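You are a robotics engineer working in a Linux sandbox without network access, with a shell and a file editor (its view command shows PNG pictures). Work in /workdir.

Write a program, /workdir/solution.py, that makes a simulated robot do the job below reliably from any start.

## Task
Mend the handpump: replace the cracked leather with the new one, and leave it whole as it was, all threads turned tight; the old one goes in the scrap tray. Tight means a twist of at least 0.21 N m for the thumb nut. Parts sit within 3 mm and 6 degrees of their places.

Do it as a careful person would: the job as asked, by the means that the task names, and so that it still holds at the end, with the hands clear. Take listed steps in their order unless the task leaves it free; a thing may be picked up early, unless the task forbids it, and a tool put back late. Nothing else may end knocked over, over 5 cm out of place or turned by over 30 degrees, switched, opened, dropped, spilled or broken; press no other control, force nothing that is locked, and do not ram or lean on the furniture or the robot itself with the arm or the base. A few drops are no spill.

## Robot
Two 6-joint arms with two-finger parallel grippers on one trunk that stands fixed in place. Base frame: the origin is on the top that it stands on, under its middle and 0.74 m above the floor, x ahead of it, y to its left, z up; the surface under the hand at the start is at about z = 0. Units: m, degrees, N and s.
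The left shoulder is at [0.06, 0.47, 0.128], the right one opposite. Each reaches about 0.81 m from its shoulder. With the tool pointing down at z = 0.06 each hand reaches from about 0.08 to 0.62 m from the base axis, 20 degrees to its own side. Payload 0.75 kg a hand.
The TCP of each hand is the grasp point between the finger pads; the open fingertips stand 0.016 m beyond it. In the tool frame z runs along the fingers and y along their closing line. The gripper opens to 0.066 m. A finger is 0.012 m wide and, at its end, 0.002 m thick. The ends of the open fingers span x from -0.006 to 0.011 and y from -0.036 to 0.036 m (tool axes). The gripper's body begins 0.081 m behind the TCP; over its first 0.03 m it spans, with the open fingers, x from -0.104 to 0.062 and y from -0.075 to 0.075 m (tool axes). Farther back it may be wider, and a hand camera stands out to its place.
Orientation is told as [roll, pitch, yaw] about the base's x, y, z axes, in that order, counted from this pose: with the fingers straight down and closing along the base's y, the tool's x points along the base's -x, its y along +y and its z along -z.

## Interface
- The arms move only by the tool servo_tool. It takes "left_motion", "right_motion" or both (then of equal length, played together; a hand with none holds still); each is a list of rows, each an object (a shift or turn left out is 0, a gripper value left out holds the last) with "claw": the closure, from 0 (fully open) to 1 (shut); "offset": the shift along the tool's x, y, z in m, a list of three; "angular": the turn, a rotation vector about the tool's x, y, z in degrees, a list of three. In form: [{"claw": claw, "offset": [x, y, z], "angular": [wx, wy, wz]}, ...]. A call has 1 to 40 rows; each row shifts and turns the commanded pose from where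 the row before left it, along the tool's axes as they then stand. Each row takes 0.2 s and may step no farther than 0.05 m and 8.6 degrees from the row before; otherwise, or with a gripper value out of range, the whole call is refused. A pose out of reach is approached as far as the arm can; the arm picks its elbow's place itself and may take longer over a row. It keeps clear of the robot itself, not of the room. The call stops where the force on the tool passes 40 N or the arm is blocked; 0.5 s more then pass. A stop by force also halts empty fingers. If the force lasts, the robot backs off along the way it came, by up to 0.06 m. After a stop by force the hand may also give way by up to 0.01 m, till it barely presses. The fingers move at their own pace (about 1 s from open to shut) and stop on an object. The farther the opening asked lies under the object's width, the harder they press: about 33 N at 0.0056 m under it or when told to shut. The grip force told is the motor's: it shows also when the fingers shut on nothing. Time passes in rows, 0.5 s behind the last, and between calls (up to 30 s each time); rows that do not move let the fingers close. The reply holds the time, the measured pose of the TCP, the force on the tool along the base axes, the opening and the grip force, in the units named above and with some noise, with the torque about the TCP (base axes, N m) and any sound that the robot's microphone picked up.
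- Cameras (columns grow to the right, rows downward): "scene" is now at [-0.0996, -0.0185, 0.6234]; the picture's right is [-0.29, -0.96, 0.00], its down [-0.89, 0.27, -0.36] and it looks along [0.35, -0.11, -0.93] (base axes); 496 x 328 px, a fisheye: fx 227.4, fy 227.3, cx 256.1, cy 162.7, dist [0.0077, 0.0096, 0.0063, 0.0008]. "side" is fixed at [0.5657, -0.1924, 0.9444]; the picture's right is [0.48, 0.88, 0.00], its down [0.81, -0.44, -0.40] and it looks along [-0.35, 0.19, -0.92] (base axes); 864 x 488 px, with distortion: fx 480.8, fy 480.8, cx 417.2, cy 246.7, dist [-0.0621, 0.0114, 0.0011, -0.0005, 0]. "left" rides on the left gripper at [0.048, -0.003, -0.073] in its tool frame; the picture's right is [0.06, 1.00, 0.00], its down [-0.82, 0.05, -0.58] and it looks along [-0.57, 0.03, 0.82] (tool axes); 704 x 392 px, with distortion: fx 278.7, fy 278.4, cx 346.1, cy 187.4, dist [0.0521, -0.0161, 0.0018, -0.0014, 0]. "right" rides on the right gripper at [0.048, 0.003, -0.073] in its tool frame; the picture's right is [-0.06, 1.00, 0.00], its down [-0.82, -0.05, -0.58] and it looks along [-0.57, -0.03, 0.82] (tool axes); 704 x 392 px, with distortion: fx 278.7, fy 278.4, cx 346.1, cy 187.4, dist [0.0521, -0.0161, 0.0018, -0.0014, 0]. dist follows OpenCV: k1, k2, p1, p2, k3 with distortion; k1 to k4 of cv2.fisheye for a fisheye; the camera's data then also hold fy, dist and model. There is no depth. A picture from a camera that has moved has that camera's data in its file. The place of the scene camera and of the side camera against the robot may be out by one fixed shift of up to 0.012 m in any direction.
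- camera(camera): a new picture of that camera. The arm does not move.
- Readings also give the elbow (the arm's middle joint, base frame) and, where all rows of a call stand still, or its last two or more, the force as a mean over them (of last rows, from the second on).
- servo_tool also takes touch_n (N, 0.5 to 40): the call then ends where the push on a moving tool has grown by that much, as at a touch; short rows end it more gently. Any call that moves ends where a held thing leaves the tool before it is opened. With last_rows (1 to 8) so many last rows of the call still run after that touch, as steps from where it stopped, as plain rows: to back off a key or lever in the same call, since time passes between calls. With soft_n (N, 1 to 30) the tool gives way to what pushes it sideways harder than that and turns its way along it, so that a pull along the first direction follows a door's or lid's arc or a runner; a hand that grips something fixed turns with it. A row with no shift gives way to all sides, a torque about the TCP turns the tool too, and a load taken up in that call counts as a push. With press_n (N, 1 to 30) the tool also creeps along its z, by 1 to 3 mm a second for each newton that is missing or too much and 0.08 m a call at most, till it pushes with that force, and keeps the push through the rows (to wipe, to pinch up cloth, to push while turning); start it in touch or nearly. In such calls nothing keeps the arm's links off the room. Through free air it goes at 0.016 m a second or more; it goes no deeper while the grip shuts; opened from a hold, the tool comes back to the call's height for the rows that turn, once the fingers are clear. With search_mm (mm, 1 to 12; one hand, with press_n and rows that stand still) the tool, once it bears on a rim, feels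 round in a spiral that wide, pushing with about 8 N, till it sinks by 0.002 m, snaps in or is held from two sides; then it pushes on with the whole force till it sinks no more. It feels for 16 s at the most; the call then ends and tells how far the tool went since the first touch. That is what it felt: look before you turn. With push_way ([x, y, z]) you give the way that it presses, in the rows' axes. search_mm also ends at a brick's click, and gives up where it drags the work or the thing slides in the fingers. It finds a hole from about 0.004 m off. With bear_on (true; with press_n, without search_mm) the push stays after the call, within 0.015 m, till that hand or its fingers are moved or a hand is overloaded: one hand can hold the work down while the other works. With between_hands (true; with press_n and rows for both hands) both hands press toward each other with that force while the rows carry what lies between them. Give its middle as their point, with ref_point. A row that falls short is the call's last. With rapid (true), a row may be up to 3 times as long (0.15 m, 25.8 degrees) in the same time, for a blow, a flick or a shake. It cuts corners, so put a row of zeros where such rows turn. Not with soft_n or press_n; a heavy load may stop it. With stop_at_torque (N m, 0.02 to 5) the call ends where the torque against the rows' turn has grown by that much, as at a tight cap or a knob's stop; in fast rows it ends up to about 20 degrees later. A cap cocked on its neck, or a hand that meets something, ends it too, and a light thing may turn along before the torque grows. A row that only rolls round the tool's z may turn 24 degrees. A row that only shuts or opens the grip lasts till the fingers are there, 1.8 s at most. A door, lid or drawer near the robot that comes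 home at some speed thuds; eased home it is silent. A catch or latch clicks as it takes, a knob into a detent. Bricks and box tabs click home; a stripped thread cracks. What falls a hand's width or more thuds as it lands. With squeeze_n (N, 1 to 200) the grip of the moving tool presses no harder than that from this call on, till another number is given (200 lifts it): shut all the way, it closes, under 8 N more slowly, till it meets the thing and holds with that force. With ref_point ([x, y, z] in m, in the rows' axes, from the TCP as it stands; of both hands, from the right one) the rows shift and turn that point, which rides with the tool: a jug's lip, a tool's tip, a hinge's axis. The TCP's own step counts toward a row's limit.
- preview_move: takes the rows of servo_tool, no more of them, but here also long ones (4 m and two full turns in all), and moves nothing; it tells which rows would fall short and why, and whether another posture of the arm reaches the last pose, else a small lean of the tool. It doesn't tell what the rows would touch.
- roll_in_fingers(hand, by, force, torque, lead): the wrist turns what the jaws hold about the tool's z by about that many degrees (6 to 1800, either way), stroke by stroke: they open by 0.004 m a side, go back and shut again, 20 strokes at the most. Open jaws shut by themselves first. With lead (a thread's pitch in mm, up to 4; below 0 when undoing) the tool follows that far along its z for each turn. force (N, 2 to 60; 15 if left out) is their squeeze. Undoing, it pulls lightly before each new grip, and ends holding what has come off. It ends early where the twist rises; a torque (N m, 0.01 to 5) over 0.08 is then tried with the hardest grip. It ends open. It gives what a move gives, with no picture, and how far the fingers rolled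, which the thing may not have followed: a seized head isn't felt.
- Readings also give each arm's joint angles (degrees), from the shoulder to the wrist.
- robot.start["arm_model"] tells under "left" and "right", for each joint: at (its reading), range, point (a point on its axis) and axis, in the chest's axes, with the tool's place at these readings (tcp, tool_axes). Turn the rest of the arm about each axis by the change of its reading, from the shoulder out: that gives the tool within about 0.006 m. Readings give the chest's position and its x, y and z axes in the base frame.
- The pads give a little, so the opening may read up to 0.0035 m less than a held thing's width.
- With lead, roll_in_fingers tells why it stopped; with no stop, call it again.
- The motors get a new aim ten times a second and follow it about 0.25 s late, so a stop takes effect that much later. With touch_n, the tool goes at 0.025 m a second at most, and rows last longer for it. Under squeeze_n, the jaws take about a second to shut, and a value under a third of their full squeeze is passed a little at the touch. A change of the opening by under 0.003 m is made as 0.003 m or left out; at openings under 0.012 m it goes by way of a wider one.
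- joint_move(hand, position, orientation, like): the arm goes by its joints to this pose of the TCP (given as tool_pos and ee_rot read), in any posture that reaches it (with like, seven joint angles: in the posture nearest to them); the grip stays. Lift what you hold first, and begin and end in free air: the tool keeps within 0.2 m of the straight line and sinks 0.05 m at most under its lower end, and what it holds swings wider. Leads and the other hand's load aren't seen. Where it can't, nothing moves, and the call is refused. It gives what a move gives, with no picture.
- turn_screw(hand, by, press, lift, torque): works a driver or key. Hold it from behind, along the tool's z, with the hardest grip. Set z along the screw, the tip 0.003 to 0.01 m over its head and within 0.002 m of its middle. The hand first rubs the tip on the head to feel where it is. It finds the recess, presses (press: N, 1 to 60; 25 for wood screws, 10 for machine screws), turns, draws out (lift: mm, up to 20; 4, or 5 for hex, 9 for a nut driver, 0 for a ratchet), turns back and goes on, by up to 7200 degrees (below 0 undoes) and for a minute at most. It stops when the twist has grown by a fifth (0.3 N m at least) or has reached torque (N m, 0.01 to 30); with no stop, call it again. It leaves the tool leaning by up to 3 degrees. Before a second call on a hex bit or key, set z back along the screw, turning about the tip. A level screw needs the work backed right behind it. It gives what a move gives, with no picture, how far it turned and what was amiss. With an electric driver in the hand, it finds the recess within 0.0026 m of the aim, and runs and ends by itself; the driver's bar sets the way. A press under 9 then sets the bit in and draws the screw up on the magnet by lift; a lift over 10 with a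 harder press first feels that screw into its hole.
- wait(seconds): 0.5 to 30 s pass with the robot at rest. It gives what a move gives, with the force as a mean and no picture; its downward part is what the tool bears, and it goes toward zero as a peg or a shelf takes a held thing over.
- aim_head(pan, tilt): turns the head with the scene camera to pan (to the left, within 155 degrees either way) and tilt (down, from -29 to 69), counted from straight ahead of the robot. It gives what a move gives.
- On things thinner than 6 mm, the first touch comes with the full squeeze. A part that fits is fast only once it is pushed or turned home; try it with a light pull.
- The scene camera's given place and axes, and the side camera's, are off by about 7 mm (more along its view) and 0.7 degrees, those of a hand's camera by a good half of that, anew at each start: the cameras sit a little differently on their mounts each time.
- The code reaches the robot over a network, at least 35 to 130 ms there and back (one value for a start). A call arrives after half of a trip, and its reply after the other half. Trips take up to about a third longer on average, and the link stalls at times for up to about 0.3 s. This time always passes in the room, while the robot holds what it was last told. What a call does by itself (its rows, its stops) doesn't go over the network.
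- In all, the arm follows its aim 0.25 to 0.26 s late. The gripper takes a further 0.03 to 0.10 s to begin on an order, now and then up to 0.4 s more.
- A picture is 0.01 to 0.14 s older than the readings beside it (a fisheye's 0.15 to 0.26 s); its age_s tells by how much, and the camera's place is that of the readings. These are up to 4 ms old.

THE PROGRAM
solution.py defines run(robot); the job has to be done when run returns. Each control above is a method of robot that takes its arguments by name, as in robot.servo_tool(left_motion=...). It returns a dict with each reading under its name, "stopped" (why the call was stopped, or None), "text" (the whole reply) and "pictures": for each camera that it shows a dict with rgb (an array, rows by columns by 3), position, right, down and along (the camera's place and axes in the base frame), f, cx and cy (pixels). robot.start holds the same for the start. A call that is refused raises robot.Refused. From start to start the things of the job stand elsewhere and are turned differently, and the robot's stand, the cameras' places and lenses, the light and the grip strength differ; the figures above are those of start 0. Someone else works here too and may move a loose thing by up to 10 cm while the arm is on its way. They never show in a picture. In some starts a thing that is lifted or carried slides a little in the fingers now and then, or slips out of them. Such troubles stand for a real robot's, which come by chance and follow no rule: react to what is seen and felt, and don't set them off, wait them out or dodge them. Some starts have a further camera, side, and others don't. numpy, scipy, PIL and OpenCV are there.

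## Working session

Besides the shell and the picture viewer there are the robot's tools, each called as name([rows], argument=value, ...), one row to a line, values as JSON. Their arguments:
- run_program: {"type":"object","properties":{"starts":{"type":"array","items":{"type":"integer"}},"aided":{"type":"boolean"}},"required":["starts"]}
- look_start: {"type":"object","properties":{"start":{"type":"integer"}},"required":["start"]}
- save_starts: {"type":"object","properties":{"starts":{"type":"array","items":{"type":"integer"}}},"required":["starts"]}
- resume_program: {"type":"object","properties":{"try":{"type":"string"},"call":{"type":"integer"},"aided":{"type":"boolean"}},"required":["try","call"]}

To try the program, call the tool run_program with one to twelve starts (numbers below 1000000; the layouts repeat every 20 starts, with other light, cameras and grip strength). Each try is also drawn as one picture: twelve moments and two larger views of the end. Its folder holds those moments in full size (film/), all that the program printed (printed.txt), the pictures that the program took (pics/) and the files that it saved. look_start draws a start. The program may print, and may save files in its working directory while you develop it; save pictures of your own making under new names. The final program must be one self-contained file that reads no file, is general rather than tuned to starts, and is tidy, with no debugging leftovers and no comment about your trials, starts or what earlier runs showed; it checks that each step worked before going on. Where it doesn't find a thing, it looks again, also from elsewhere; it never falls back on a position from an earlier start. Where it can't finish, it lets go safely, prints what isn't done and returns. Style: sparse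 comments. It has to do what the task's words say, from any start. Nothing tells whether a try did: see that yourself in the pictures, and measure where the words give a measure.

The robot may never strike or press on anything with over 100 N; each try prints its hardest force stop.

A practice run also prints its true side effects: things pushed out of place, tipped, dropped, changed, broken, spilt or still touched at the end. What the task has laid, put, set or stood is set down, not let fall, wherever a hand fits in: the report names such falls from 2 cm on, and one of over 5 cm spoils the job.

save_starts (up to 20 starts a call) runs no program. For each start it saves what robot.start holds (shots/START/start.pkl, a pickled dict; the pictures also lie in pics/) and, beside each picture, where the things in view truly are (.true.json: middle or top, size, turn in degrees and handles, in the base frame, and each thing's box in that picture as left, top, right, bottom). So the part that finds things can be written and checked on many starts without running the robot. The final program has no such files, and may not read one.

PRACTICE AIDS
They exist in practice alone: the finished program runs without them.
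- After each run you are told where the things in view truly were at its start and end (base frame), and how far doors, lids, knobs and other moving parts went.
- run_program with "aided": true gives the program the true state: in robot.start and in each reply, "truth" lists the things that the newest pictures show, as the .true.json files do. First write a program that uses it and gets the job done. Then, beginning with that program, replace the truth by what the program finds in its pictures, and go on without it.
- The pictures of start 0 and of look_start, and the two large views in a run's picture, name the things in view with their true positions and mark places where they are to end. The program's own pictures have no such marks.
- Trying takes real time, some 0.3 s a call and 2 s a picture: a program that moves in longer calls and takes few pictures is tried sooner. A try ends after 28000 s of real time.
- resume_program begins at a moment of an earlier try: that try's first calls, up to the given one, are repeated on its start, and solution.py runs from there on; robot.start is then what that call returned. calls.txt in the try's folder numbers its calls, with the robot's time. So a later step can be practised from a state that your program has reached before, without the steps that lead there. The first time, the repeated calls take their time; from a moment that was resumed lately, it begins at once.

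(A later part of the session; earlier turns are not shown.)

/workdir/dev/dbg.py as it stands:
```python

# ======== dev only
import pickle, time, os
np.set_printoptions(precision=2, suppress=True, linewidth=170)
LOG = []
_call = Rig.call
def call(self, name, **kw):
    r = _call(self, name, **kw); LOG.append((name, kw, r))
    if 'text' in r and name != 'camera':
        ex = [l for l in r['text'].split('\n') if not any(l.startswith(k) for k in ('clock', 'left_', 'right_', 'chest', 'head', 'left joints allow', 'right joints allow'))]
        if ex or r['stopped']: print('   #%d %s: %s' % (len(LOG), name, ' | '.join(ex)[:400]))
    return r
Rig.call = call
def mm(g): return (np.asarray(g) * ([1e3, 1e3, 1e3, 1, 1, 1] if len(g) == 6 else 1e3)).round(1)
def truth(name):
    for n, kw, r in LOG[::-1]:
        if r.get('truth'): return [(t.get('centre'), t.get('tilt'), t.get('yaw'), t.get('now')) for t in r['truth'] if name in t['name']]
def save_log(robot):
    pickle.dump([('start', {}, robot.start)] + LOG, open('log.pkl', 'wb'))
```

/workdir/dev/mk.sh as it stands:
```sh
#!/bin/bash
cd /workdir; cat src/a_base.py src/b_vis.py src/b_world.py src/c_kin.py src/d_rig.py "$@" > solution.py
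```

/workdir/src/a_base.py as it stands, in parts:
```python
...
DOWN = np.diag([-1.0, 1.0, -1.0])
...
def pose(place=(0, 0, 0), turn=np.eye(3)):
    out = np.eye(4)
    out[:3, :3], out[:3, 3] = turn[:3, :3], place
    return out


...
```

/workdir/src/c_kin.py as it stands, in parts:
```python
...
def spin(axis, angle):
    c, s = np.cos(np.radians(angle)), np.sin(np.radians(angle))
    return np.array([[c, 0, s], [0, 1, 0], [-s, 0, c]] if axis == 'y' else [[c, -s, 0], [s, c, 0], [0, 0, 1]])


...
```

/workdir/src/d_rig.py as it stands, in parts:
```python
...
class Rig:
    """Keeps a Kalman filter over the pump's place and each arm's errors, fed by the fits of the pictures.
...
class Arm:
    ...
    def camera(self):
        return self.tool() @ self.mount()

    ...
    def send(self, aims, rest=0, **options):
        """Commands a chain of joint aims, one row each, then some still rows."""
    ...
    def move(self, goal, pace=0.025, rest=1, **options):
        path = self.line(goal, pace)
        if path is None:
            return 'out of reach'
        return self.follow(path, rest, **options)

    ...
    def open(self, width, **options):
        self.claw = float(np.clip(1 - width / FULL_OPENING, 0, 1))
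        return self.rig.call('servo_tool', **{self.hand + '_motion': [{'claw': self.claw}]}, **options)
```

```bash
cd /workdir; cat runs/004_start1/printed.txt | cut -c1-260 | tail -80; ls runs/004_start1/pics | tail; cat shots/1/pics/*scene*.true.json | head -c 3000; cat dev/mont.py dev/draw.py dev/calib.py
```

```text
fingers (0.92, 161) [-0.2  0.1  1.  -0.2 -0.2 -0.1]
fingers (0.93, 153) [ 1.4  1.3 -4.1 -0.1  0.1  0.1]
 #5 9.6 miss [-0.1  0.4  2.2 -0.1 -0.1 -0. ] F [1.9, -5.2, 1.9] [-0.07, -0.03, 0.02] w 0.066 0.2 q [ 49.  -6.  92.   0.  93. -41.]
sight #6 (0.77, 364, 1.2, array([4.5, 2.5, 5.9, 0.7, 0.7, 0.1])) pump [269.5 101.8] 0.35
 #7 13.2 miss [ 0.9 -1.6 -0.1 -0.2  0.5 -0. ] F [-2.5, 4.7, -2.7] [0.19, 0.15, 0.0] w 0.066 0.0 q [66. -2. 90. -1. 90. 35.]
sight #8 (0.79, 377, 0.8, array([0.3, 0.5, 0.7, 0. , 0.2, 0. ])) pump [268.9 101.8] 0.49
 #9 15.4 miss [ 0.2 -0.9 -1.1  0.1 -0.1 -0.2] F [-0.3, -0.5, 2.2] [0.19, 0.05, 0.04] w 0.066 0.1 q [56.  2. 91. -0. 85.  6.]
sight #10 (0.79, 255, 0.6, array([ 0. , -0.1, -0.4,  0. , -0.1,  0. ])) pump [269.  101.6] 0.5
 #12 17.9 miss [-0.5 -0.4 -0.1  0.  -0.1 -0.1] F [0.1, 0.0, 3.4] [0.19, 0.12, -0.02] w 0.0459 0.0 q [56.  3. 95. -0. 80.  6.]
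 #13 19.1 miss [0.1 0.3 0.7 0.2 0.  0.1] F [3.4, -5.2, 2.8] [0.15, 0.16, -0.01] w 0.0459 0.1 q [56.  3. 95. -0. 80.  6.]
 #14 20.3 miss [-0.9  1.7  0.1  0.2  0.2  0.1] F [-3.9, 5.8, -3.4] [-0.17, -0.14, -0.02] w 0.0459 0.2 q [56.  3. 95. -0. 80.  6.]
 #15 21.5 miss [-0.2  1.4  0.1  0.   0.  -0.1] F [4.4, -5.2, 2.2] [0.03, -0.06, -0.02] w 0.0459 0.1 q [56.  3. 95. -0. 80.  6.]
 #16 22.7 miss [-0.3  0.5  0.1  0.  -0.1 -0.1] F [3.6, -5.5, 0.3] [-0.14, -0.11, -0.01] w 0.0459 0.1 q [56.  3. 95. -0. 80.  6.]
sight #17 (0.69, 214, 0.6, array([-0. ,  0.3, -0.2,  0. ,  0. ,  0. ])) pump [269.1 101.5] 0.48
 #18 24.2 miss [-1.  -0.9  0.7 -0.3  0.  -0.1] F [4.0, -6.6, 0.4] [-0.18, -0.05, -0.02] w 0.0459 0.0 q [56.  3. 95. -0. 80.  6.]
 #19 25.4 miss [ 0.4 -1.3  1.7 -0.3 -0.1 -0.1] F [4.4, -7.2, 2.5] [0.22, 0.09, -0.05] w 0.0459 0.0 q [56.  3. 95. -0. 80.  6.]
 #20 26.6 miss [ 1.9  0.6  0.8  0.  -0.3  0.2] F [0.2, -0.5, -2.8] [0.08, -0.01, 0.03] w 0.0459 0.0 q [56.  3. 95.  0. 80.  6.]
 #21 27.8 miss [ 0.4 -0.3  0.2  0.1 -0.2  0.2] F [0.4, -1.8, -2.5] [0.11, 0.12, 0.0] w 0.0459 0.1 q [56.  3. 95.  0. 80.  6.]
 #22 29.0 miss [-0.2 -0.1 -0.2 -0.1  0.2  0.1] F [-2.6, 4.8, -2.9] [-0.11, -0.01, 0.02] w 0.0459 0.0 q [56.  3. 95. -0. 80.  6.]
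sight #23 (0.71, 219, 0.4, array([-0.1,  0. , -0.1, -0. ,  0. , -0. ])) pump [269.1 101.4] 0.47
 #24 30.4 miss [ 0.1 -0.6 -3.7  0.3  0.5  0.1] F [1.4, -0.4, 2.9] [0.19, 0.1, 0.03] w 0.0459 0.1 q [56.  3. 99. -0. 76.  6.]
 #25 31.6 miss [-0.2  0.4  1.6 -0.2 -0.3 -0.1] F [-1.7, 2.0, 0.5] [-0.05, -0.07, -0.04] w 0.0459 0.2 q [56.  4. 98. -0. 76.  6.]
 #26 32.8 miss [-0.3  0.3  1.6 -0.2 -0.2 -0.1] F [2.2, -3.2, 0.2] [0.12, 0.01, 0.03] w 0.0459 0.0 q [56.  4. 98. -0. 76.  6.]
 #27 34.0 miss [-0.2  0.3  1.5 -0.2 -0.2 -0.1] F [2.1, -2.6, -0.8] [-0.04, -0.07, -0.01] w 0.0459 0.0 q [56.  4. 98. -0. 76.  6.]
 #28 35.2 miss [-0.3  0.6  1.3 -0.1 -0.1 -0.1] F [4.2, -6.0, 0.4] [0.15, 0.05, -0.03] w 0.0459 0.0 q [56.  4. 99. -0. 76.  6.]
sight #29 (0.68, 232, 0.4, array([-0.1, -0.2, -0.1,  0. ,  0. ,  0. ])) pump [269.1 101.4] 0.48
 #30 36.8 miss [ 0.2  0.5  0.9 -0.1 -0.1 -0.1] F [0.4, -0.3, -4.9] [-0.16, -0.11, 0.0] w 0.0459 0.0 q [56.  4. 98. -0. 76.  6.]
 #31 38.0 miss [-0.1  0.  -1.   0.1  0.1 -0.1] F [4.3, -7.4, 1.9] [0.18, 0.09, 0.03] w 0.0459 0.1 q [56.  3. 98. -0. 76.  6.]
 #32 39.2 miss [ 0.1 -0.8  1.2  0.2 -0.  -0.1] F [-0.3, -0.2, 0.4] [-0.02, 0.01, -0.02] w 0.0459 0.2 q [56.  3. 99. -0. 76.  6.]
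 #33 40.4 miss [ 0.2 -1.1  1.   0.  -0.   0.1] F [-1.7, 3.8, -1.6] [-0.02, 0.02, 0.0] w 0.0459 0.1 q [56.  3. 99. -0. 76.  6.]
 #34 41.6 miss [-0.6  0.4 -1.9  0.2  0.3  0.1] F [-3.5, 4.6, -2.2] [-0.19, -0.04, -0.01] w 0.0459 0.0 q [56.  3. 98. -0. 76.  6.]
sight #35 (0.68, 231, 0.6, array([ 0.1,  0.1,  0.2,  0. , -0. ,  0. ])) pump [269.1 101.4] 0.46
   #36 roll_in_fingers: fingers rolled: -360.0 | strokes: 5
rolled #36 98.3 miss [-2.3  1.9 -6.4  0.3  0.1  2.4] F [-0.1, 0.1, 0.0] [-0.02, 0.02, 0.03] w 0.066 0.0 q [56.  3. 97. -0. 77.  3.]
[([0.275, 0.164, 0.151], 0, -93.0, None), ([0.275, 0.036, 0.15], 0, -90.0, None)]
   #38 roll_in_fingers: fingers rolled: -331.0 | strokes: 5
rolled #38 175.5 miss [  -3.4    2.7    4.1   -0.9   -0.8 -170.6] F [-0.2, 0.6, -0.8] [0.04, -0.01, 0.0] w 0.066 0.0 q [ 55.   4.  98.   1.  76. 175.]
[([0.275, 0.164, 0.152], 0, -129.0, None), ([0.275, 0.036, 0.15], 0, -90.0, None)]
   #40 roll_in_fingers: fingers rolled: -340.0 | strokes: 5
rolled #40 246.4 miss [  -1.    -0.     1.7   -1.5   -0.1 -149.8] F [0.2, 0.8, -0.4] [-0.05, 0.02, 0.01] w 0.066 0.0 q [ 55.   4.  98.   1.  77. 155.]
[([0.275, 0.164, 0.154], 0, -156.0, None), ([0.275, 0.036, 0.15], 0, -90.0, None)]
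   #42 roll_in_fingers: fingers rolled: -360.0 | strokes: 3
rolled #42 286.1 miss [  -1.4    2.     0.3   -0.7    0.2 -157.6] F [1.9, -1.3, 0.7] [0.04, 0.06, -0.01] w 0.0654 0.0 q [ 56.   4.  98.   0.  77. 163.]
[([0.275, 0.164, 0.155], 0, -155.0, None), ([0.275, 0.036, 0.15], 0, -90.0, None)]
   #44 roll_in_fingers: fingers rolled: -360.0 | strokes: 4
rolled #44 339.2 miss [-1.1  0.2  0.2 -0.3 -0.6 14.3] F [0.5, -0.2, -0.2] [-0.01, 0.05, -0.03] w 0.0657 0.1 q [56.  4. 98.  0. 77. -9.]
[([0.275, 0.164, 0.156], 0, -154.0, None), ([0.275, 0.036, 0.15], 0, -90.0, None)]
   #46 roll_in_fingers: fingers rolled: -360.0 | strokes: 4
rolled #46 376.8 miss [-1.   0.1  0.   0.  -0.8 16. ] F [-0.3, 1.1, -0.3] [-0.01, 0.04, -0.03] w 0.045 0.0 q [ 55.   4.  98.   0.  77. -11.]
[([0.275, 0.164, 0.157], 0, -155.0, None), ([0.275, 0.036, 0.15], 0, -90.0, None)]
   #48 roll_in_fingers: fingers rolled: -360.0 | strokes: 4
rolled #48 413.7 miss [-1.4  1.  -1.6  0.1 -0.7 17.2] F [0.1, 0.6, -0.4] [-0.02, 0.01, -0.02] w 0.045 0.1 q [ 55.   4.  98.   0.  77. -12.]
[([0.275, 0.164, 0.158], 0, -155.0, None), ([0.275, 0.036, 0.15], 0, -90.0, None)]
   #50 roll_in_fingers: fingers rolled: -360.0 | strokes: 4
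rolled #50 473.0 miss [-2.2  2.7 -9.1  0.8 -0.5 19.5] F [-0.5, 0.5, 0.5] [0.04, 0.09, 0.0] w 0.066 0.1 q [ 55.   4.  97.   1.  78. -14.]
[([0.275, 0.164, 0.158], 0, -146.0, None), ([0.275, 0.036, 0.15], 0, -90.0, None)]
053_left.json
053_left.png
056_left.json
056_left.png
059_left.json
059_left.png
062_left.json
062_left.png
065_left.json
065_left.png
{"time_s": 0.0, "things": [{"name": "new leather", "centre": [0.278, -0.088, 0.023], "size": [0.044, 0.044, 0.005], "yaw": -93.0, "tilt": 0, "foot_top_z": [0.02, 0.025], "box": [229, 200, 244, 213]}, {"name": "pump barrel", "centre": [0.254, 0.1, 0.09], "size": [0.158, 0.105, 0.12], "yaw": -90.0, "tilt": 0, "foot_top_z": [0.03, 0.15], "box": [140, 192, 197, 237]}, {"name": "thumb nut", "centre": [0.275, 0.164, 0.15], "size": [0.03, 0.03, 0.016], "yaw": -90.0, "tilt": 0, "foot_top_z": [0.142, 0.158], "box": [136, 201, 149, 214]}, {"name": "thumb nut", "centre": [0.275, 0.036, 0.15], "size": [0.03, 0.03, 0.016], "yaw": -90.0, "tilt": 0, "foot_top_z": [0.142, 0.158], "box": [182, 189, 194, 202]}, {"name": "lift pump scrap", "top": [0.145, -0.215, 0.004], "size": [0.104, 0.084], "yaw": -68.0}, {"name": "pump plunger", "centre": [0.275, 0.1, 0.117], "handles": [[0.275, 0.1, 0.17]], "moves": "slides", "axis": [0.0, 0.0, 1.0], "now": -0.0, "shut_open": [0.0, 0.04], "box": [158, 186, 168, 211]}, {"name": "peg board", "centre": [0.278, -0.088, 0.012], "size": [0.06, 0.056, 0.024], "yaw": -93.0, "tilt": 0, "foot_top_z": [0.0, 0.024], "box": [226, 199, 249, 219]}, {"name": "handpump leaflet", "centre": [0.452, -0.259, 0.133], "size": [0.42, 0.193, 0.265], "yaw": -97.0, "tilt": 0, "foot_top_z": [0.0, 0.265], "box": [197, 84, 328, 188]}, {"name": "scrap tray", "centre": [0.145, -0.215, 0.013], "size": [0.11, 0.09, 0.026], "yaw": -68.0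, "tilt": 0, "foot_top_z": [0.0, 0.026], "box": [268, 209, 314, 253]}]}import sys, cv2, numpy as np, os
def mont(files, out, cols=2, scale=1.0):
    ims=[]
    for f in files:
        im=cv2.imread(f) if isinstance(f,str) else f
        im=cv2.resize(im,None,fx=scale,fy=scale,interpolation=cv2.INTER_CUBIC if scale>1 else cv2.INTER_AREA)
        if isinstance(f,str): cv2.putText(im,os.path.basename(f)[:-4],(3,14),0,0.5,(0,255,0),1)
        ims.append(im)
    H=max(i.shape[0] for i in ims); W=max(i.shape[1] for i in ims)
    rows=(len(ims)+cols-1)//cols
    o=np.zeros((rows*H,cols*W,3),np.uint8)
    for k,i in enumerate(ims): o[k//cols*H:k//cols*H+i.shape[0],k%cols*W:k%cols*W+i.shape[1]]=i
    cv2.imwrite(out,o)
if __name__=='__main__':
    mont(sys.argv[3:],'/workdir/tmp/a.png',int(sys.argv[1]),float(sys.argv[2]))
def draw(picture, edges, frame, im=None, scale=2):
    if im is None:
        im = cv2.resize(picture.rgb[..., ::-1].copy(), None, fx=scale, fy=scale, interpolation=cv2.INTER_CUBIC)
    if len(edges.points):
        px = picture.pixels(apply(frame, edges.points))
        off, w = edges.match(picture, px, 3)
        for p, o, k in zip(px, off, w):
            c = (0, 255, 0) if k > 0.3 and abs(o) < 0.7 else (255, 0, 255) if k > 0.3 else (255, 255, 0)
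            cv2.circle(im, tuple(np.round(((p + 0.5) * scale - 0.5) * 16).astype(int)), 14, c, -1, cv2.LINE_AA, 4)
    return im


import sys, pickle, json, time, glob
exec(open('/workdir/dev/a_old.py').read()); exec(open('/workdir/dev/vis0.py').read())
sys.path.insert(0,'/workdir/dev')
from mont import mont
np.set_printoptions(precision=4, suppress=True, linewidth=170)
def tool(r,h): return pose(r[h+'_tool_pos'], Rotation.from_euler('xyz', r[h+'_ee_rot'], degrees=True).as_matrix()@DOWN)
def shots(run):
    L=pickle.load(open(f'/workdir/runs/{run}/log.pkl','rb')); last=None; out=[]
    for i,(n,kw,r) in enumerate(L):
        if 'left_tool_pos' in r: last=r
        for c,p in r.get('pictures',{}).items():
            if c in HANDS: out.append(dict(i=i,hand=c,pic=Picture(p),read=last,truth=r.get('truth')))
    return out
FING=np.array([(.0065,0,.016),(-.006,0,.016),(.0065,.002,.016),(-.006,.002,.016),(.029,.002,-.037),(.036,.002,-.048),(.036,.002,-.062),(.029,.018,-.037),(.036,.022,-.048),(.036,.022,-.062),(-.024,.002,-.065),(-.024,.022,-.065),(.02,.002,-.08),(.02,.022,-.08)])
def finger_blind(pic,cam_in_tool,w,grow=4):
    m=np.zeros(pic.rgb.shape[:2],np.uint8)
    for s in (-1,1):
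        P=(FING+[0,w/2,0])*[1,s,1]
        for part in ([0,1,2,3,4,7,10,11],[4,5,6,7,8,9,10,11,12,13]):
            c=apply(inv(cam_in_tool),P[part]); c[:,2]=np.maximum(c[:,2],.005)
            cv2.fillConvexPoly(m,cv2.convexHull(np.clip(pic.pixels(c),-3000,3000).astype(np.int32)),1)
    m=cv2.dilate(m,cv2.getStructuringElement(cv2.MORPH_ELLIPSE,(2*grow+1,)*2))
    f=lambda px: m[np.clip(px[:,1].astype(int),0,m.shape[0]-1),np.clip(px[:,0].astype(int),0,m.shape[1]-1)]>0
    f.mask=m
    return f
ALONG_X=pose((0,0,0),rot([0,90,0]))
def pump(d):
    S=[Solid(box(d['bx0'],d['bx1'],-d['by'],d['by']),0,d['bz'],'wood'),
       Solid(lozenge(d['fm'],d['fe']),d['bz'],d['fz'],'iron'),
       Solid(circle(d['ring']),d['fz'],d['ringz'],'iron',''),
       Solid(circle(d['br']),d['fz'],d['tz0'],'red','s'),
       Solid(lozenge(d['tm'],d['te']),d['tz0'],d['tz1'],'red'),
       Solid(circle(.011,count=12),d['tz1'],.15,'brass',''),
       Solid(circle(.003,count=12),.15,.17,'brass',''),
       Solid(circle(d['hr']),-d['hl'],d['hl'],'wood','s',shifted(ALONG_X,[0,0,d['hz']])),
       Solid(box(-.074,-.025,-.009,.009),.085,.12,'red','')]
    for s in (-1,1):
        S+=[Solid(circle(d['sr'],0,s*STUD_Y),d['fz'],d['tz0'],'steel','s'),
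            Solid(circle(d['nr'],0,s*STUD_Y),d['nz'],.158,'brass','ts',side='knurl'),
            Solid(circle(.01,0,s*STUD_Y),.142,d['nz'],'knurl','')]
        for x in (0,1):
            S.append(Solid(circle(d['scr'],(d['bx0']+d['m'],d['bx1']-d['m'])[x],s*(d['by']-d['m']),16),d['bz'],d['bz']+.001,'tin',''))
    return S
D=dict(bx0=-.078,bx1=.062,by=.11,bz=.016,fm=.04,fe=.015,fz=.026,ring=.036,ringz=.032,br=.029,tz0=.132,tz1=.142,tm=.0315,te=.015,hr=.008,hl=.032,hz=.17,sr=.004,nr=.015,nz=.146,m=.012,scr=.004)
def bundle(views, model, D, free, rounds=(6,4,3,2,2,2), prior=0.004):
    """views: dict(pic, cam (pose in body frame), blind)"""
    D=dict(D); D0=dict(D)
    for reach in rounds:
        S=model(D); Sd=[model({**D,k:D[k]+1e-4}) for k in free]
        n=len(free); H=np.eye(n)/prior**2; g=np.array([(D0[k]-D[k])/prior**2 for k in free]); parts=[]; rs=[]
        for v in views:
            e=Edges(v['pic'],S,inv(v['cam']),[],v['blind'])
            def pts(SS):
                P=np.zeros_like(e.points)
                for k in np.unique(e.rows[:,0]).astype(int):
                    m=e.rows[:,0]==k; P[m]=SS[k].at(e.rows[m,1],e.rows[m,2])
                return P
            pr=lambda cam,P:(v['pic'].pixels(apply(inv(cam),P))*e.normals).sum(1)
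            b=pr(v['cam'],e.points)
            Jd=np.array([(pr(v['cam'],pts(s))-b)/1e-4 for s in Sd]).T
            sg=spread(10,3)
            Jc=np.array([(pr(nudged(v['cam'],a*sg*.01),e.points)-b)/.01 for a in np.eye(6)]).T
            off,w=e.match(v['pic'],v['pic'].pixels(apply(inv(v['cam']),e.points)),reach)
            w=w/(1+(off/(.35*reach))**2)**2; rs.append(off[w>.2])
            A=(Jc.T*w)@Jc+np.eye(6); B=(Jc.T*w)@Jd; a=(Jc.T*w)@off
            H+=(Jd.T*w)@Jd-B.T@np.linalg.solve(A,B); g+=(Jd.T*w)@off-B.T@np.linalg.solve(A,a); parts.append((A,B,a))
        dd=np.linalg.solve(H,g)
        for k,x in zip(free,dd): D[k]+=x
        for v,(A,B,a) in zip(views,parts): v['cam']=nudged(v['cam'],np.linalg.solve(A,a-B@dd)*sg)
        print(reach,'rms',np.concatenate(rs).std().round(3),len(np.concatenate(rs)))
    print({k:round(float(D[k]),4) for k in D})
    return D
```

View /workdir/start0/pics/000_side.png

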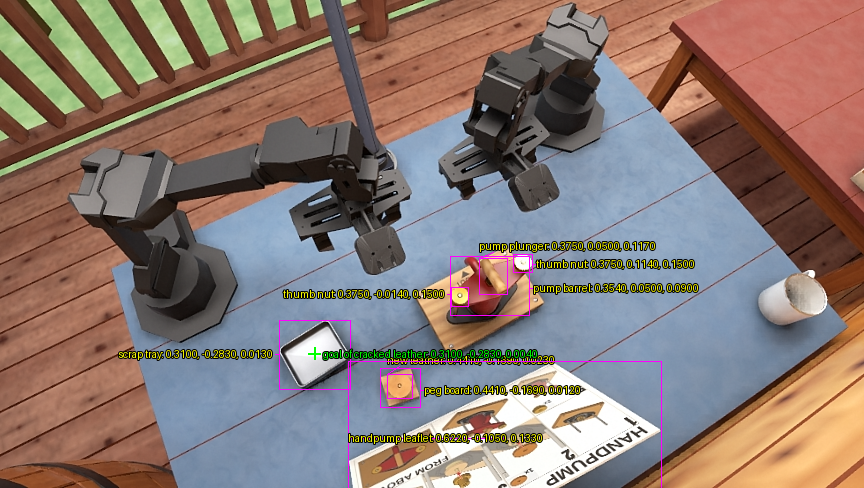

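```bash
cd /workdir; cat > dev/e4.py <<'EOF'

def tool_at(p, yaw, lean=0): return pose(p, spin('z', yaw) @ spin('y', lean) @ DOWN)
def run(robot):
    rig = Rig(robot)
    L, R = rig.arms['left'], rig.arms['right']
    rig.call('wait', seconds=1)
    R.move(tool_at((.25, -.4, .33), 0))
    L.move(tool_at((.275, .2, .24), -50), rest=4)
    rec = []
    def step(j, d, rows=1, rest=0, tag=''):
        a = L.aim.copy(); L.send([a + np.eye(6)[j] * d * (k + 1) / rows for k in range(rows)], rest)
        rec.append((tag, j, L.aim.copy(), L.joints.copy(), rig.reply['left_wrist_force'], rig.reply['clock'], rig.reply['left_tool_pos']))
    for j, n in ((0, 10), (1, 26), (2, 16), (3, 10), (4, 10)):
        d = .1
        for s, c in ((1, n), (-1, n + 4), (1, n + 4)):
            for _ in range(c): step(j, s * d, tag='slow')
        for _ in range(3): step(j, 0, rest=10, tag='hold')
        for size in (.3, .6, 1.5, 3):
            step(j, size, tag='step'); step(j, 0, rest=2, tag='after')
        for size in (-3, -.3, -.6, -1.5, -3):
            step(j, size, tag='step'); step(j, 0, rest=2, tag='after')
        for size in (3, 3, -3, -3):
            step(j, size, rows=5, tag='ramp'); step(j, 0, rest=2, tag='after')
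    pickle.dump(rec, open('rec.pkl', 'wb'))
    p = robot.camera(camera='left')['pictures']['left']; print({k: v for k, v in p.items() if k != 'rgb'})
EOF
dev/mk.sh dev/dbg.py dev/e4.py
```

```text
(no output)
```

run_program(starts=[1], aided=true)

```text
start 1: the program ran to its end; ended at 402 s after 405 calls; force stops 0; side effects: none; picture: runs/005_start1/film.png
truly, at the start (base frame, m): new leather middle [0.278, -0.088, 0.023], turned -93.0 degrees; pump barrel middle [0.254, 0.1, 0.09], turned -90.0 degrees; thumb nut middle [0.275, 0.164, 0.15], turned -90.0 degrees; thumb nut middle [0.275, 0.036, 0.15], turned -90.0 degrees; lift pump scrap top [0.145, -0.215, 0.004], turned -68.0 degrees; pump plunger middle [0.275, 0.1, 0.117], slid to -0.0 (shut 0.0, open 0.04); peg board middle [0.278, -0.088, 0.012], turned -93.0 degrees; handpump leaflet middle [0.452, -0.259, 0.133], turned -97.0 degrees; scrap tray middle [0.145, -0.215, 0.013], turned -68.0 degrees
truly, at the end (base frame, m): new leather middle [0.278, -0.088, 0.023], turned -93.0 degrees; pump barrel middle [0.254, 0.1, 0.09], turned -90.0 degrees; thumb nut middle [0.275, 0.164, 0.15], turned -90.0 degrees; thumb nut middle [0.275, 0.036, 0.15], turned -90.0 degrees; lift pump scrap top [0.145, -0.215, 0.004], turned -68.0 degrees; pump plunger middle [0.275, 0.1, 0.117], slid to -0.0 (shut 0.0, open 0.04); handpump leaflet middle [0.452, -0.259, 0.133], turned -97.0 degrees; peg board middle [0.278, -0.088, 0.012], turned -93.0 degrees; scrap tray middle [0.145, -0.215, 0.013], turned -68.0 degrees
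truly, parts that move: pump plunger slides from 0 (shut) to 40 (open) mm: -0 at the start, -0 to -0 on the way, -0 at the end
{'position': array([0.26, 0.24, 0.33]), 'right': array([0.7 , 0.71, 0.02]), 'down': array([ 0.53, -0.55,  0.65]), 'along': array([ 0.47, -0.44, -0.76]), 'f': 278.7, 'cx': 346.1, 'cy': 187.4, 'fy': 278.4, 'dist': array([ 0.05, -0.02,  0.  , -0.  ,  0.  ]), 'model': 'radial', 'age_s': 0.048}
```

```bash
cd /workdir; python3 -c "import matplotlib; print(matplotlib.__version__)"; cat > tmp/p.py <<'EOF'
import pickle, numpy as np
np.set_printoptions(precision=2, suppress=True, linewidth=220)
rec=pickle.load(open('runs/005_start1/rec.pkl','rb'))
for j in range(5):
    R=[r for r in rec if r[1]==j]
    a=np.array([r[2][j] for r in R]); q=np.array([r[3][j] for r in R]); t=[r[0] for r in R]
    n=t.index('hold')
    print('joint',j); print(' lag slow',(a-q)[:n]); print(' dq', np.diff(q[:n]))
    print(' ',' '.join('%s(%.1f):%.2f/%.2f'%(t[k][0],a[k]-a[k-1],a[k]-q[k],q[k]-q[k-1]) for k in range(n,len(R))))
EOF
python3 tmp/p.py
```

```text
joint 0
 lag slow [ 0.11  0.19  0.13  0.09  0.15  0.14  0.16  0.17  0.19  0.19  0.07 -0.02 -0.11 -0.21 -0.19 -0.21 -0.24 -0.14 -0.17 -0.18 -0.18 -0.04 -0.12 -0.02  0.08  0.06  0.16  0.21  0.21  0.14  0.13  0.08  0.18  0.09  0.19  0.15
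  0.25  0.22]
 dq [ 0.03  0.15  0.15  0.04  0.11  0.08  0.09  0.08  0.11  0.01 -0.01 -0.01  0.   -0.12 -0.08 -0.07 -0.2  -0.07 -0.09 -0.09 -0.24 -0.02 -0.2   0.    0.12  0.    0.05  0.09  0.17  0.12  0.14  0.    0.19  0.    0.14  0.
  0.13]
  h(0.0):0.19/0.03 h(0.0):0.18/0.01 h(0.0):0.16/0.01 s(0.3):0.06/0.41 a(0.0):0.05/0.01 s(0.6):0.14/0.50 a(0.0):0.16/-0.01 s(1.5):-0.04/1.69 a(0.0):-0.04/0.00 s(3.0):0.26/2.70 a(0.0):0.08/0.19 s(-3.0):-0.31/-2.62 a(0.0):-0.31/0.01 s(-0.3):-0.42/-0.19 a(0.0):-0.40/-0.02 s(-0.6):-0.18/-0.82 a(0.0):0.01/-0.19 s(-1.5):-0.31/-1.19 a(0.0):-0.25/-0.06 s(-3.0):-0.47/-2.78 a(0.0):-0.46/-0.01 r(3.0):0.15/2.39 a(0.0):0.14/0.01 r(3.0):-0.08/3.22 a(0.0):-0.12/0.04 r(-3.0):-0.16/-2.96 a(0.0):-0.12/-0.04 r(-3.0):-0.08/-3.04 a(0.0):-0.05/-0.03
joint 1
 lag slow [-0.03  0.07  0.27  0.36  0.4   0.5   0.59  0.63  0.69  0.65  0.73  0.75  0.86  0.61  0.69  0.72  0.8   0.6   0.61  0.69  0.79  0.62  0.63  0.67  0.77  0.59  0.49  0.38  0.25  0.19  0.09 -0.01 -0.11 -0.25 -0.35 -0.46
 -0.55 -0.58 -0.67 -0.77 -0.87 -0.97 -1.03 -1.15 -1.23 -1.25 -1.33 -1.14 -1.22 -1.33 -1.43 -1.39 -1.48 -1.41 -1.29 -1.13 -1.02 -0.84 -0.72 -0.64 -0.52 -0.42 -0.32 -0.22 -0.11 -0.01  0.14  0.24  0.27  0.37  0.49  0.56
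  0.67  0.59  0.68  0.69  0.57  0.54  0.56  0.66  0.47  0.56  0.56  0.65  0.75  0.54]
 dq [ 0.   -0.11  0.01  0.07 -0.01  0.01  0.07  0.03  0.15  0.01  0.08 -0.    0.35  0.02  0.07  0.01  0.31  0.09  0.01 -0.    0.27  0.09  0.06  0.    0.28  0.    0.01  0.03 -0.04  0.    0.    0.    0.04  0.    0.01 -0.02
 -0.07 -0.01  0.    0.    0.   -0.04  0.01 -0.01 -0.08 -0.03 -0.29 -0.01  0.    0.   -0.14 -0.01 -0.17 -0.23 -0.25 -0.01 -0.08 -0.01  0.01 -0.01  0.    0.    0.   -0.01  0.   -0.05  0.    0.07 -0.   -0.02  0.04 -0.01
  0.18  0.01  0.09  0.22  0.12  0.08 -0.    0.29  0.01  0.09  0.02 -0.    0.31]
  h(0.0):0.52/0.01 h(0.0):0.51/0.01 h(0.0):0.42/0.09 s(0.3):0.72/-0.00 a(0.0):0.72/-0.00 s(0.6):0.56/0.75 a(0.0):0.57/-0.00 s(1.5):0.76/1.31 a(0.0):0.69/0.07 s(3.0):0.85/2.85 a(0.0):0.76/0.09 s(-3.0):-1.08/-1.16 a(0.0):-0.97/-0.11 s(-0.3):-1.27/-0.00 a(0.0):-1.25/-0.02 s(-0.6):-1.29/-0.56 a(0.0):-1.27/-0.01 s(-1.5):-1.12/-1.65 a(0.0):-1.04/-0.08 s(-3.0):-1.18/-2.86 a(0.0):-1.10/-0.08 r(3.0):0.62/1.28 a(0.0):0.61/0.01 r(3.0):0.57/3.04 a(0.0):0.46/0.11 r(-3.0):-1.29/-1.25 a(0.0):-1.14/-0.15 r(-3.0):-1.35/-2.80 a(0.0):-1.27/-0.08
joint 2
 lag slow [ 0.31  0.44  0.46  0.43  0.54  0.42  0.39  0.42  0.45  0.54  0.61  0.68  0.68  0.81  0.58  0.7   0.57  0.45  0.36  0.25  0.13  0.1   0.03  0.   -0.04 -0.21 -0.23 -0.22 -0.27 -0.31 -0.4  -0.29 -0.32 -0.44 -0.11 -0.13
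 -0.04  0.06  0.23  0.27  0.36  0.36  0.52  0.37  0.52  0.55  0.54  0.61  0.44  0.5   0.47  0.46  0.51  0.38  0.45  0.52]
 dq [-0.03  0.09  0.12 -0.01  0.22  0.13  0.07  0.06  0.02  0.02  0.03  0.1  -0.03  0.33 -0.03  0.03  0.02 -0.02  0.02  0.02 -0.07 -0.03 -0.07 -0.06  0.07 -0.08 -0.11 -0.05 -0.06 -0.01 -0.2  -0.07  0.02 -0.43 -0.08  0.01
  0.01 -0.07  0.06  0.01  0.1  -0.06  0.26 -0.06  0.07  0.11  0.04  0.27  0.04  0.13  0.11  0.05  0.23  0.02  0.04]
  h(0.0):0.34/0.18 h(0.0):0.32/0.02 h(0.0):0.24/0.08 s(0.3):0.51/0.03 a(0.0):0.46/0.05 s(0.6):0.66/0.39 a(0.0):0.62/0.04 s(1.5):0.72/1.40 a(0.0):0.71/0.01 s(3.0):0.85/2.85 a(0.0):0.71/0.14 s(-3.0):-0.48/-1.81 a(0.0):-0.33/-0.14 s(-0.3):-0.13/-0.50 a(0.0):-0.00/-0.13 s(-0.6):-0.12/-0.48 a(0.0):-0.11/-0.01 s(-1.5):-0.24/-1.37 a(0.0):-0.05/-0.19 s(-3.0):-0.11/-2.94 a(0.0):0.14/-0.25 r(3.0):0.70/2.44 a(0.0):0.70/-0.01 r(3.0):1.02/2.68 a(0.0):0.87/0.14 r(-3.0):-0.07/-2.06 a(0.0):-0.02/-0.05 r(-3.0):0.11/-3.13 a(0.0):0.14/-0.03
joint 3
 lag slow [ 0.12  0.22  0.02  0.12  0.22  0.02  0.12  0.22  0.32  0.12  0.02 -0.08 -0.18 -0.28 -0.38 -0.18 -0.18 -0.28 -0.38 -0.48 -0.18 -0.28 -0.38 -0.07  0.03  0.13  0.23  0.14  0.24  0.34 -0.06 -0.07  0.03  0.13  0.23  0.33
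 -0.07  0.03]
 dq [-0.    0.3   0.   -0.    0.3  -0.    0.    0.    0.3   0.    0.   -0.    0.    0.   -0.3  -0.1   0.   -0.    0.   -0.4   0.    0.   -0.41  0.    0.   -0.    0.19 -0.   -0.    0.5   0.11  0.    0.    0.    0.    0.5
  0.  ]
  h(0.0):0.03/0.00 h(0.0):0.03/0.00 h(0.0):0.03/0.00 s(0.3):0.33/-0.00 a(0.0):0.33/-0.00 s(0.6):0.11/0.82 a(0.0):0.12/-0.00 s(1.5):0.01/1.61 a(0.0):0.01/-0.00 s(3.0):0.30/2.71 a(0.0):0.30/-0.00 s(-3.0):-0.50/-2.20 a(0.0):-0.09/-0.41 s(-0.3):-0.40/0.01 a(0.0):-0.40/0.00 s(-0.6):-0.29/-0.71 a(0.0):-0.29/0.00 s(-1.5):-0.19/-1.60 a(0.0):-0.19/0.00 s(-3.0):-0.29/-2.90 a(0.0):-0.19/-0.10 r(3.0):0.21/2.60 a(0.0):0.11/0.10 r(3.0):0.22/2.89 a(0.0):0.22/-0.00 r(-3.0):-0.07/-2.70 a(0.0):-0.08/0.00 r(-3.0):-0.37/-2.70 a(0.0):-0.37/0.00
joint 4
 lag slow [-0.27 -0.17 -0.02 -0.35 -0.27 -0.19 -0.09 -0.09 -0.    0.12  0.03 -0.21 -0.31 -0.41 -0.49 -0.59 -0.58 -0.72 -0.64 -0.63 -0.75 -0.85 -0.35 -0.45 -0.35 -0.04 -0.03  0.07  0.06  0.18  0.16  0.06 -0.16 -0.08  0.   -0.14
 -0.06  0.02]
 dq [-0.   -0.05  0.43  0.02  0.02  0.    0.1   0.02 -0.02 -0.01  0.13  0.    0.   -0.02  0.   -0.11  0.04 -0.18 -0.11  0.02  0.   -0.6  -0.    0.   -0.2   0.09 -0.    0.11 -0.02  0.12  0.2   0.32  0.02  0.02  0.24  0.02
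  0.02]
  h(0.0):-0.05/0.07 h(0.0):-0.03/-0.02 h(0.0):-0.06/0.03 s(0.3):-0.37/0.61 a(0.0):-0.32/-0.05 s(0.6):0.08/0.20 a(0.0):0.08/-0.00 s(1.5):0.16/1.42 a(0.0):-0.09/0.25 s(3.0):-0.16/3.07 a(0.0):-0.27/0.11 s(-3.0):-1.13/-2.14 a(0.0):-1.08/-0.06 s(-0.3):-0.74/-0.64 a(0.0):-0.74/0.00 s(-0.6):-0.86/-0.48 a(0.0):-0.87/0.01 s(-1.5):-0.97/-1.39 a(0.0):-0.75/-0.23 s(-3.0):-0.75/-3.00 a(0.0):-0.75/0.00 r(3.0):-0.25/2.50 a(0.0):-0.23/-0.03 r(3.0):0.11/2.66 a(0.0):-0.08/0.18 r(-3.0):-0.65/-2.43 a(0.0):-0.65/0.00 r(-3.0):-0.79/-2.86 a(0.0):-0.68/-0.11Traceback (most recent call last):
  File "<string>", line 1, in <module>
    import matplotlib; print(matplotlib.__version__)
    ^^^^^^^^^^^^^^^^^
ModuleNotFoundError: No module named 'matplotlib'
```

```bash
cd /workdir; ls runs/003_start1/pics/*.png | tr '\n' ' ' | sed 's/runs\/003_start1\/pics\///g'; python3 dev/mont.py 2 1.2 runs/004_start1/pics/00[6-9]_left.png runs/004_start1/pics/01[0-2]_left.png; ls runs/004_start1/pics/*.png | tr '\n' ' ' | sed 's/runs\/004_start1\/pics\///g'
```

```text
000_left.png 000_right.png 000_scene.png 000_side.png 003_left.png 006_left.png 008_left.png 010_left.png 012_left.png 015_left.png 017_left.png 020_left.png 022_left.png 024_left.png 026_left.png 029_left.png 031_left.png 033_left.png 035_left.png 038_left.png 041_left.png 043_left.png 045_left.png 047_left.png 050_left.png 052_right.png 054_right.png 057_right.png 059_right.png 061_right.png 063_right.png 066_right.png 068_right.png 071_right.png 073_right.png 075_right.png 077_right.png 080_right.png 082_right.png 084_right.png 087_right.png 089_right.png 094_left.png 095_side.png 098_left.png 099_side.png 101_left.png 102_right.png 104_right.png 106_left.png 107_right.png 000_left.png 000_right.png 000_scene.png 000_side.png 002_left.png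 003_right.png 007_left.png 010_left.png 012_left.png 020_left.png 027_left.png 034_left.png 041_left.png 044_left.png 047_left.png 050_left.png 053_left.png 056_left.png 059_left.png 062_left.png 065_left.png 
```

```bash
cd /workdir; python3 dev/mont.py 2 1.2 runs/004_start1/pics/{007,010,012,065}_left.png runs/003_start1/pics/{057,063}_right.png
```

```text
(no output)
```

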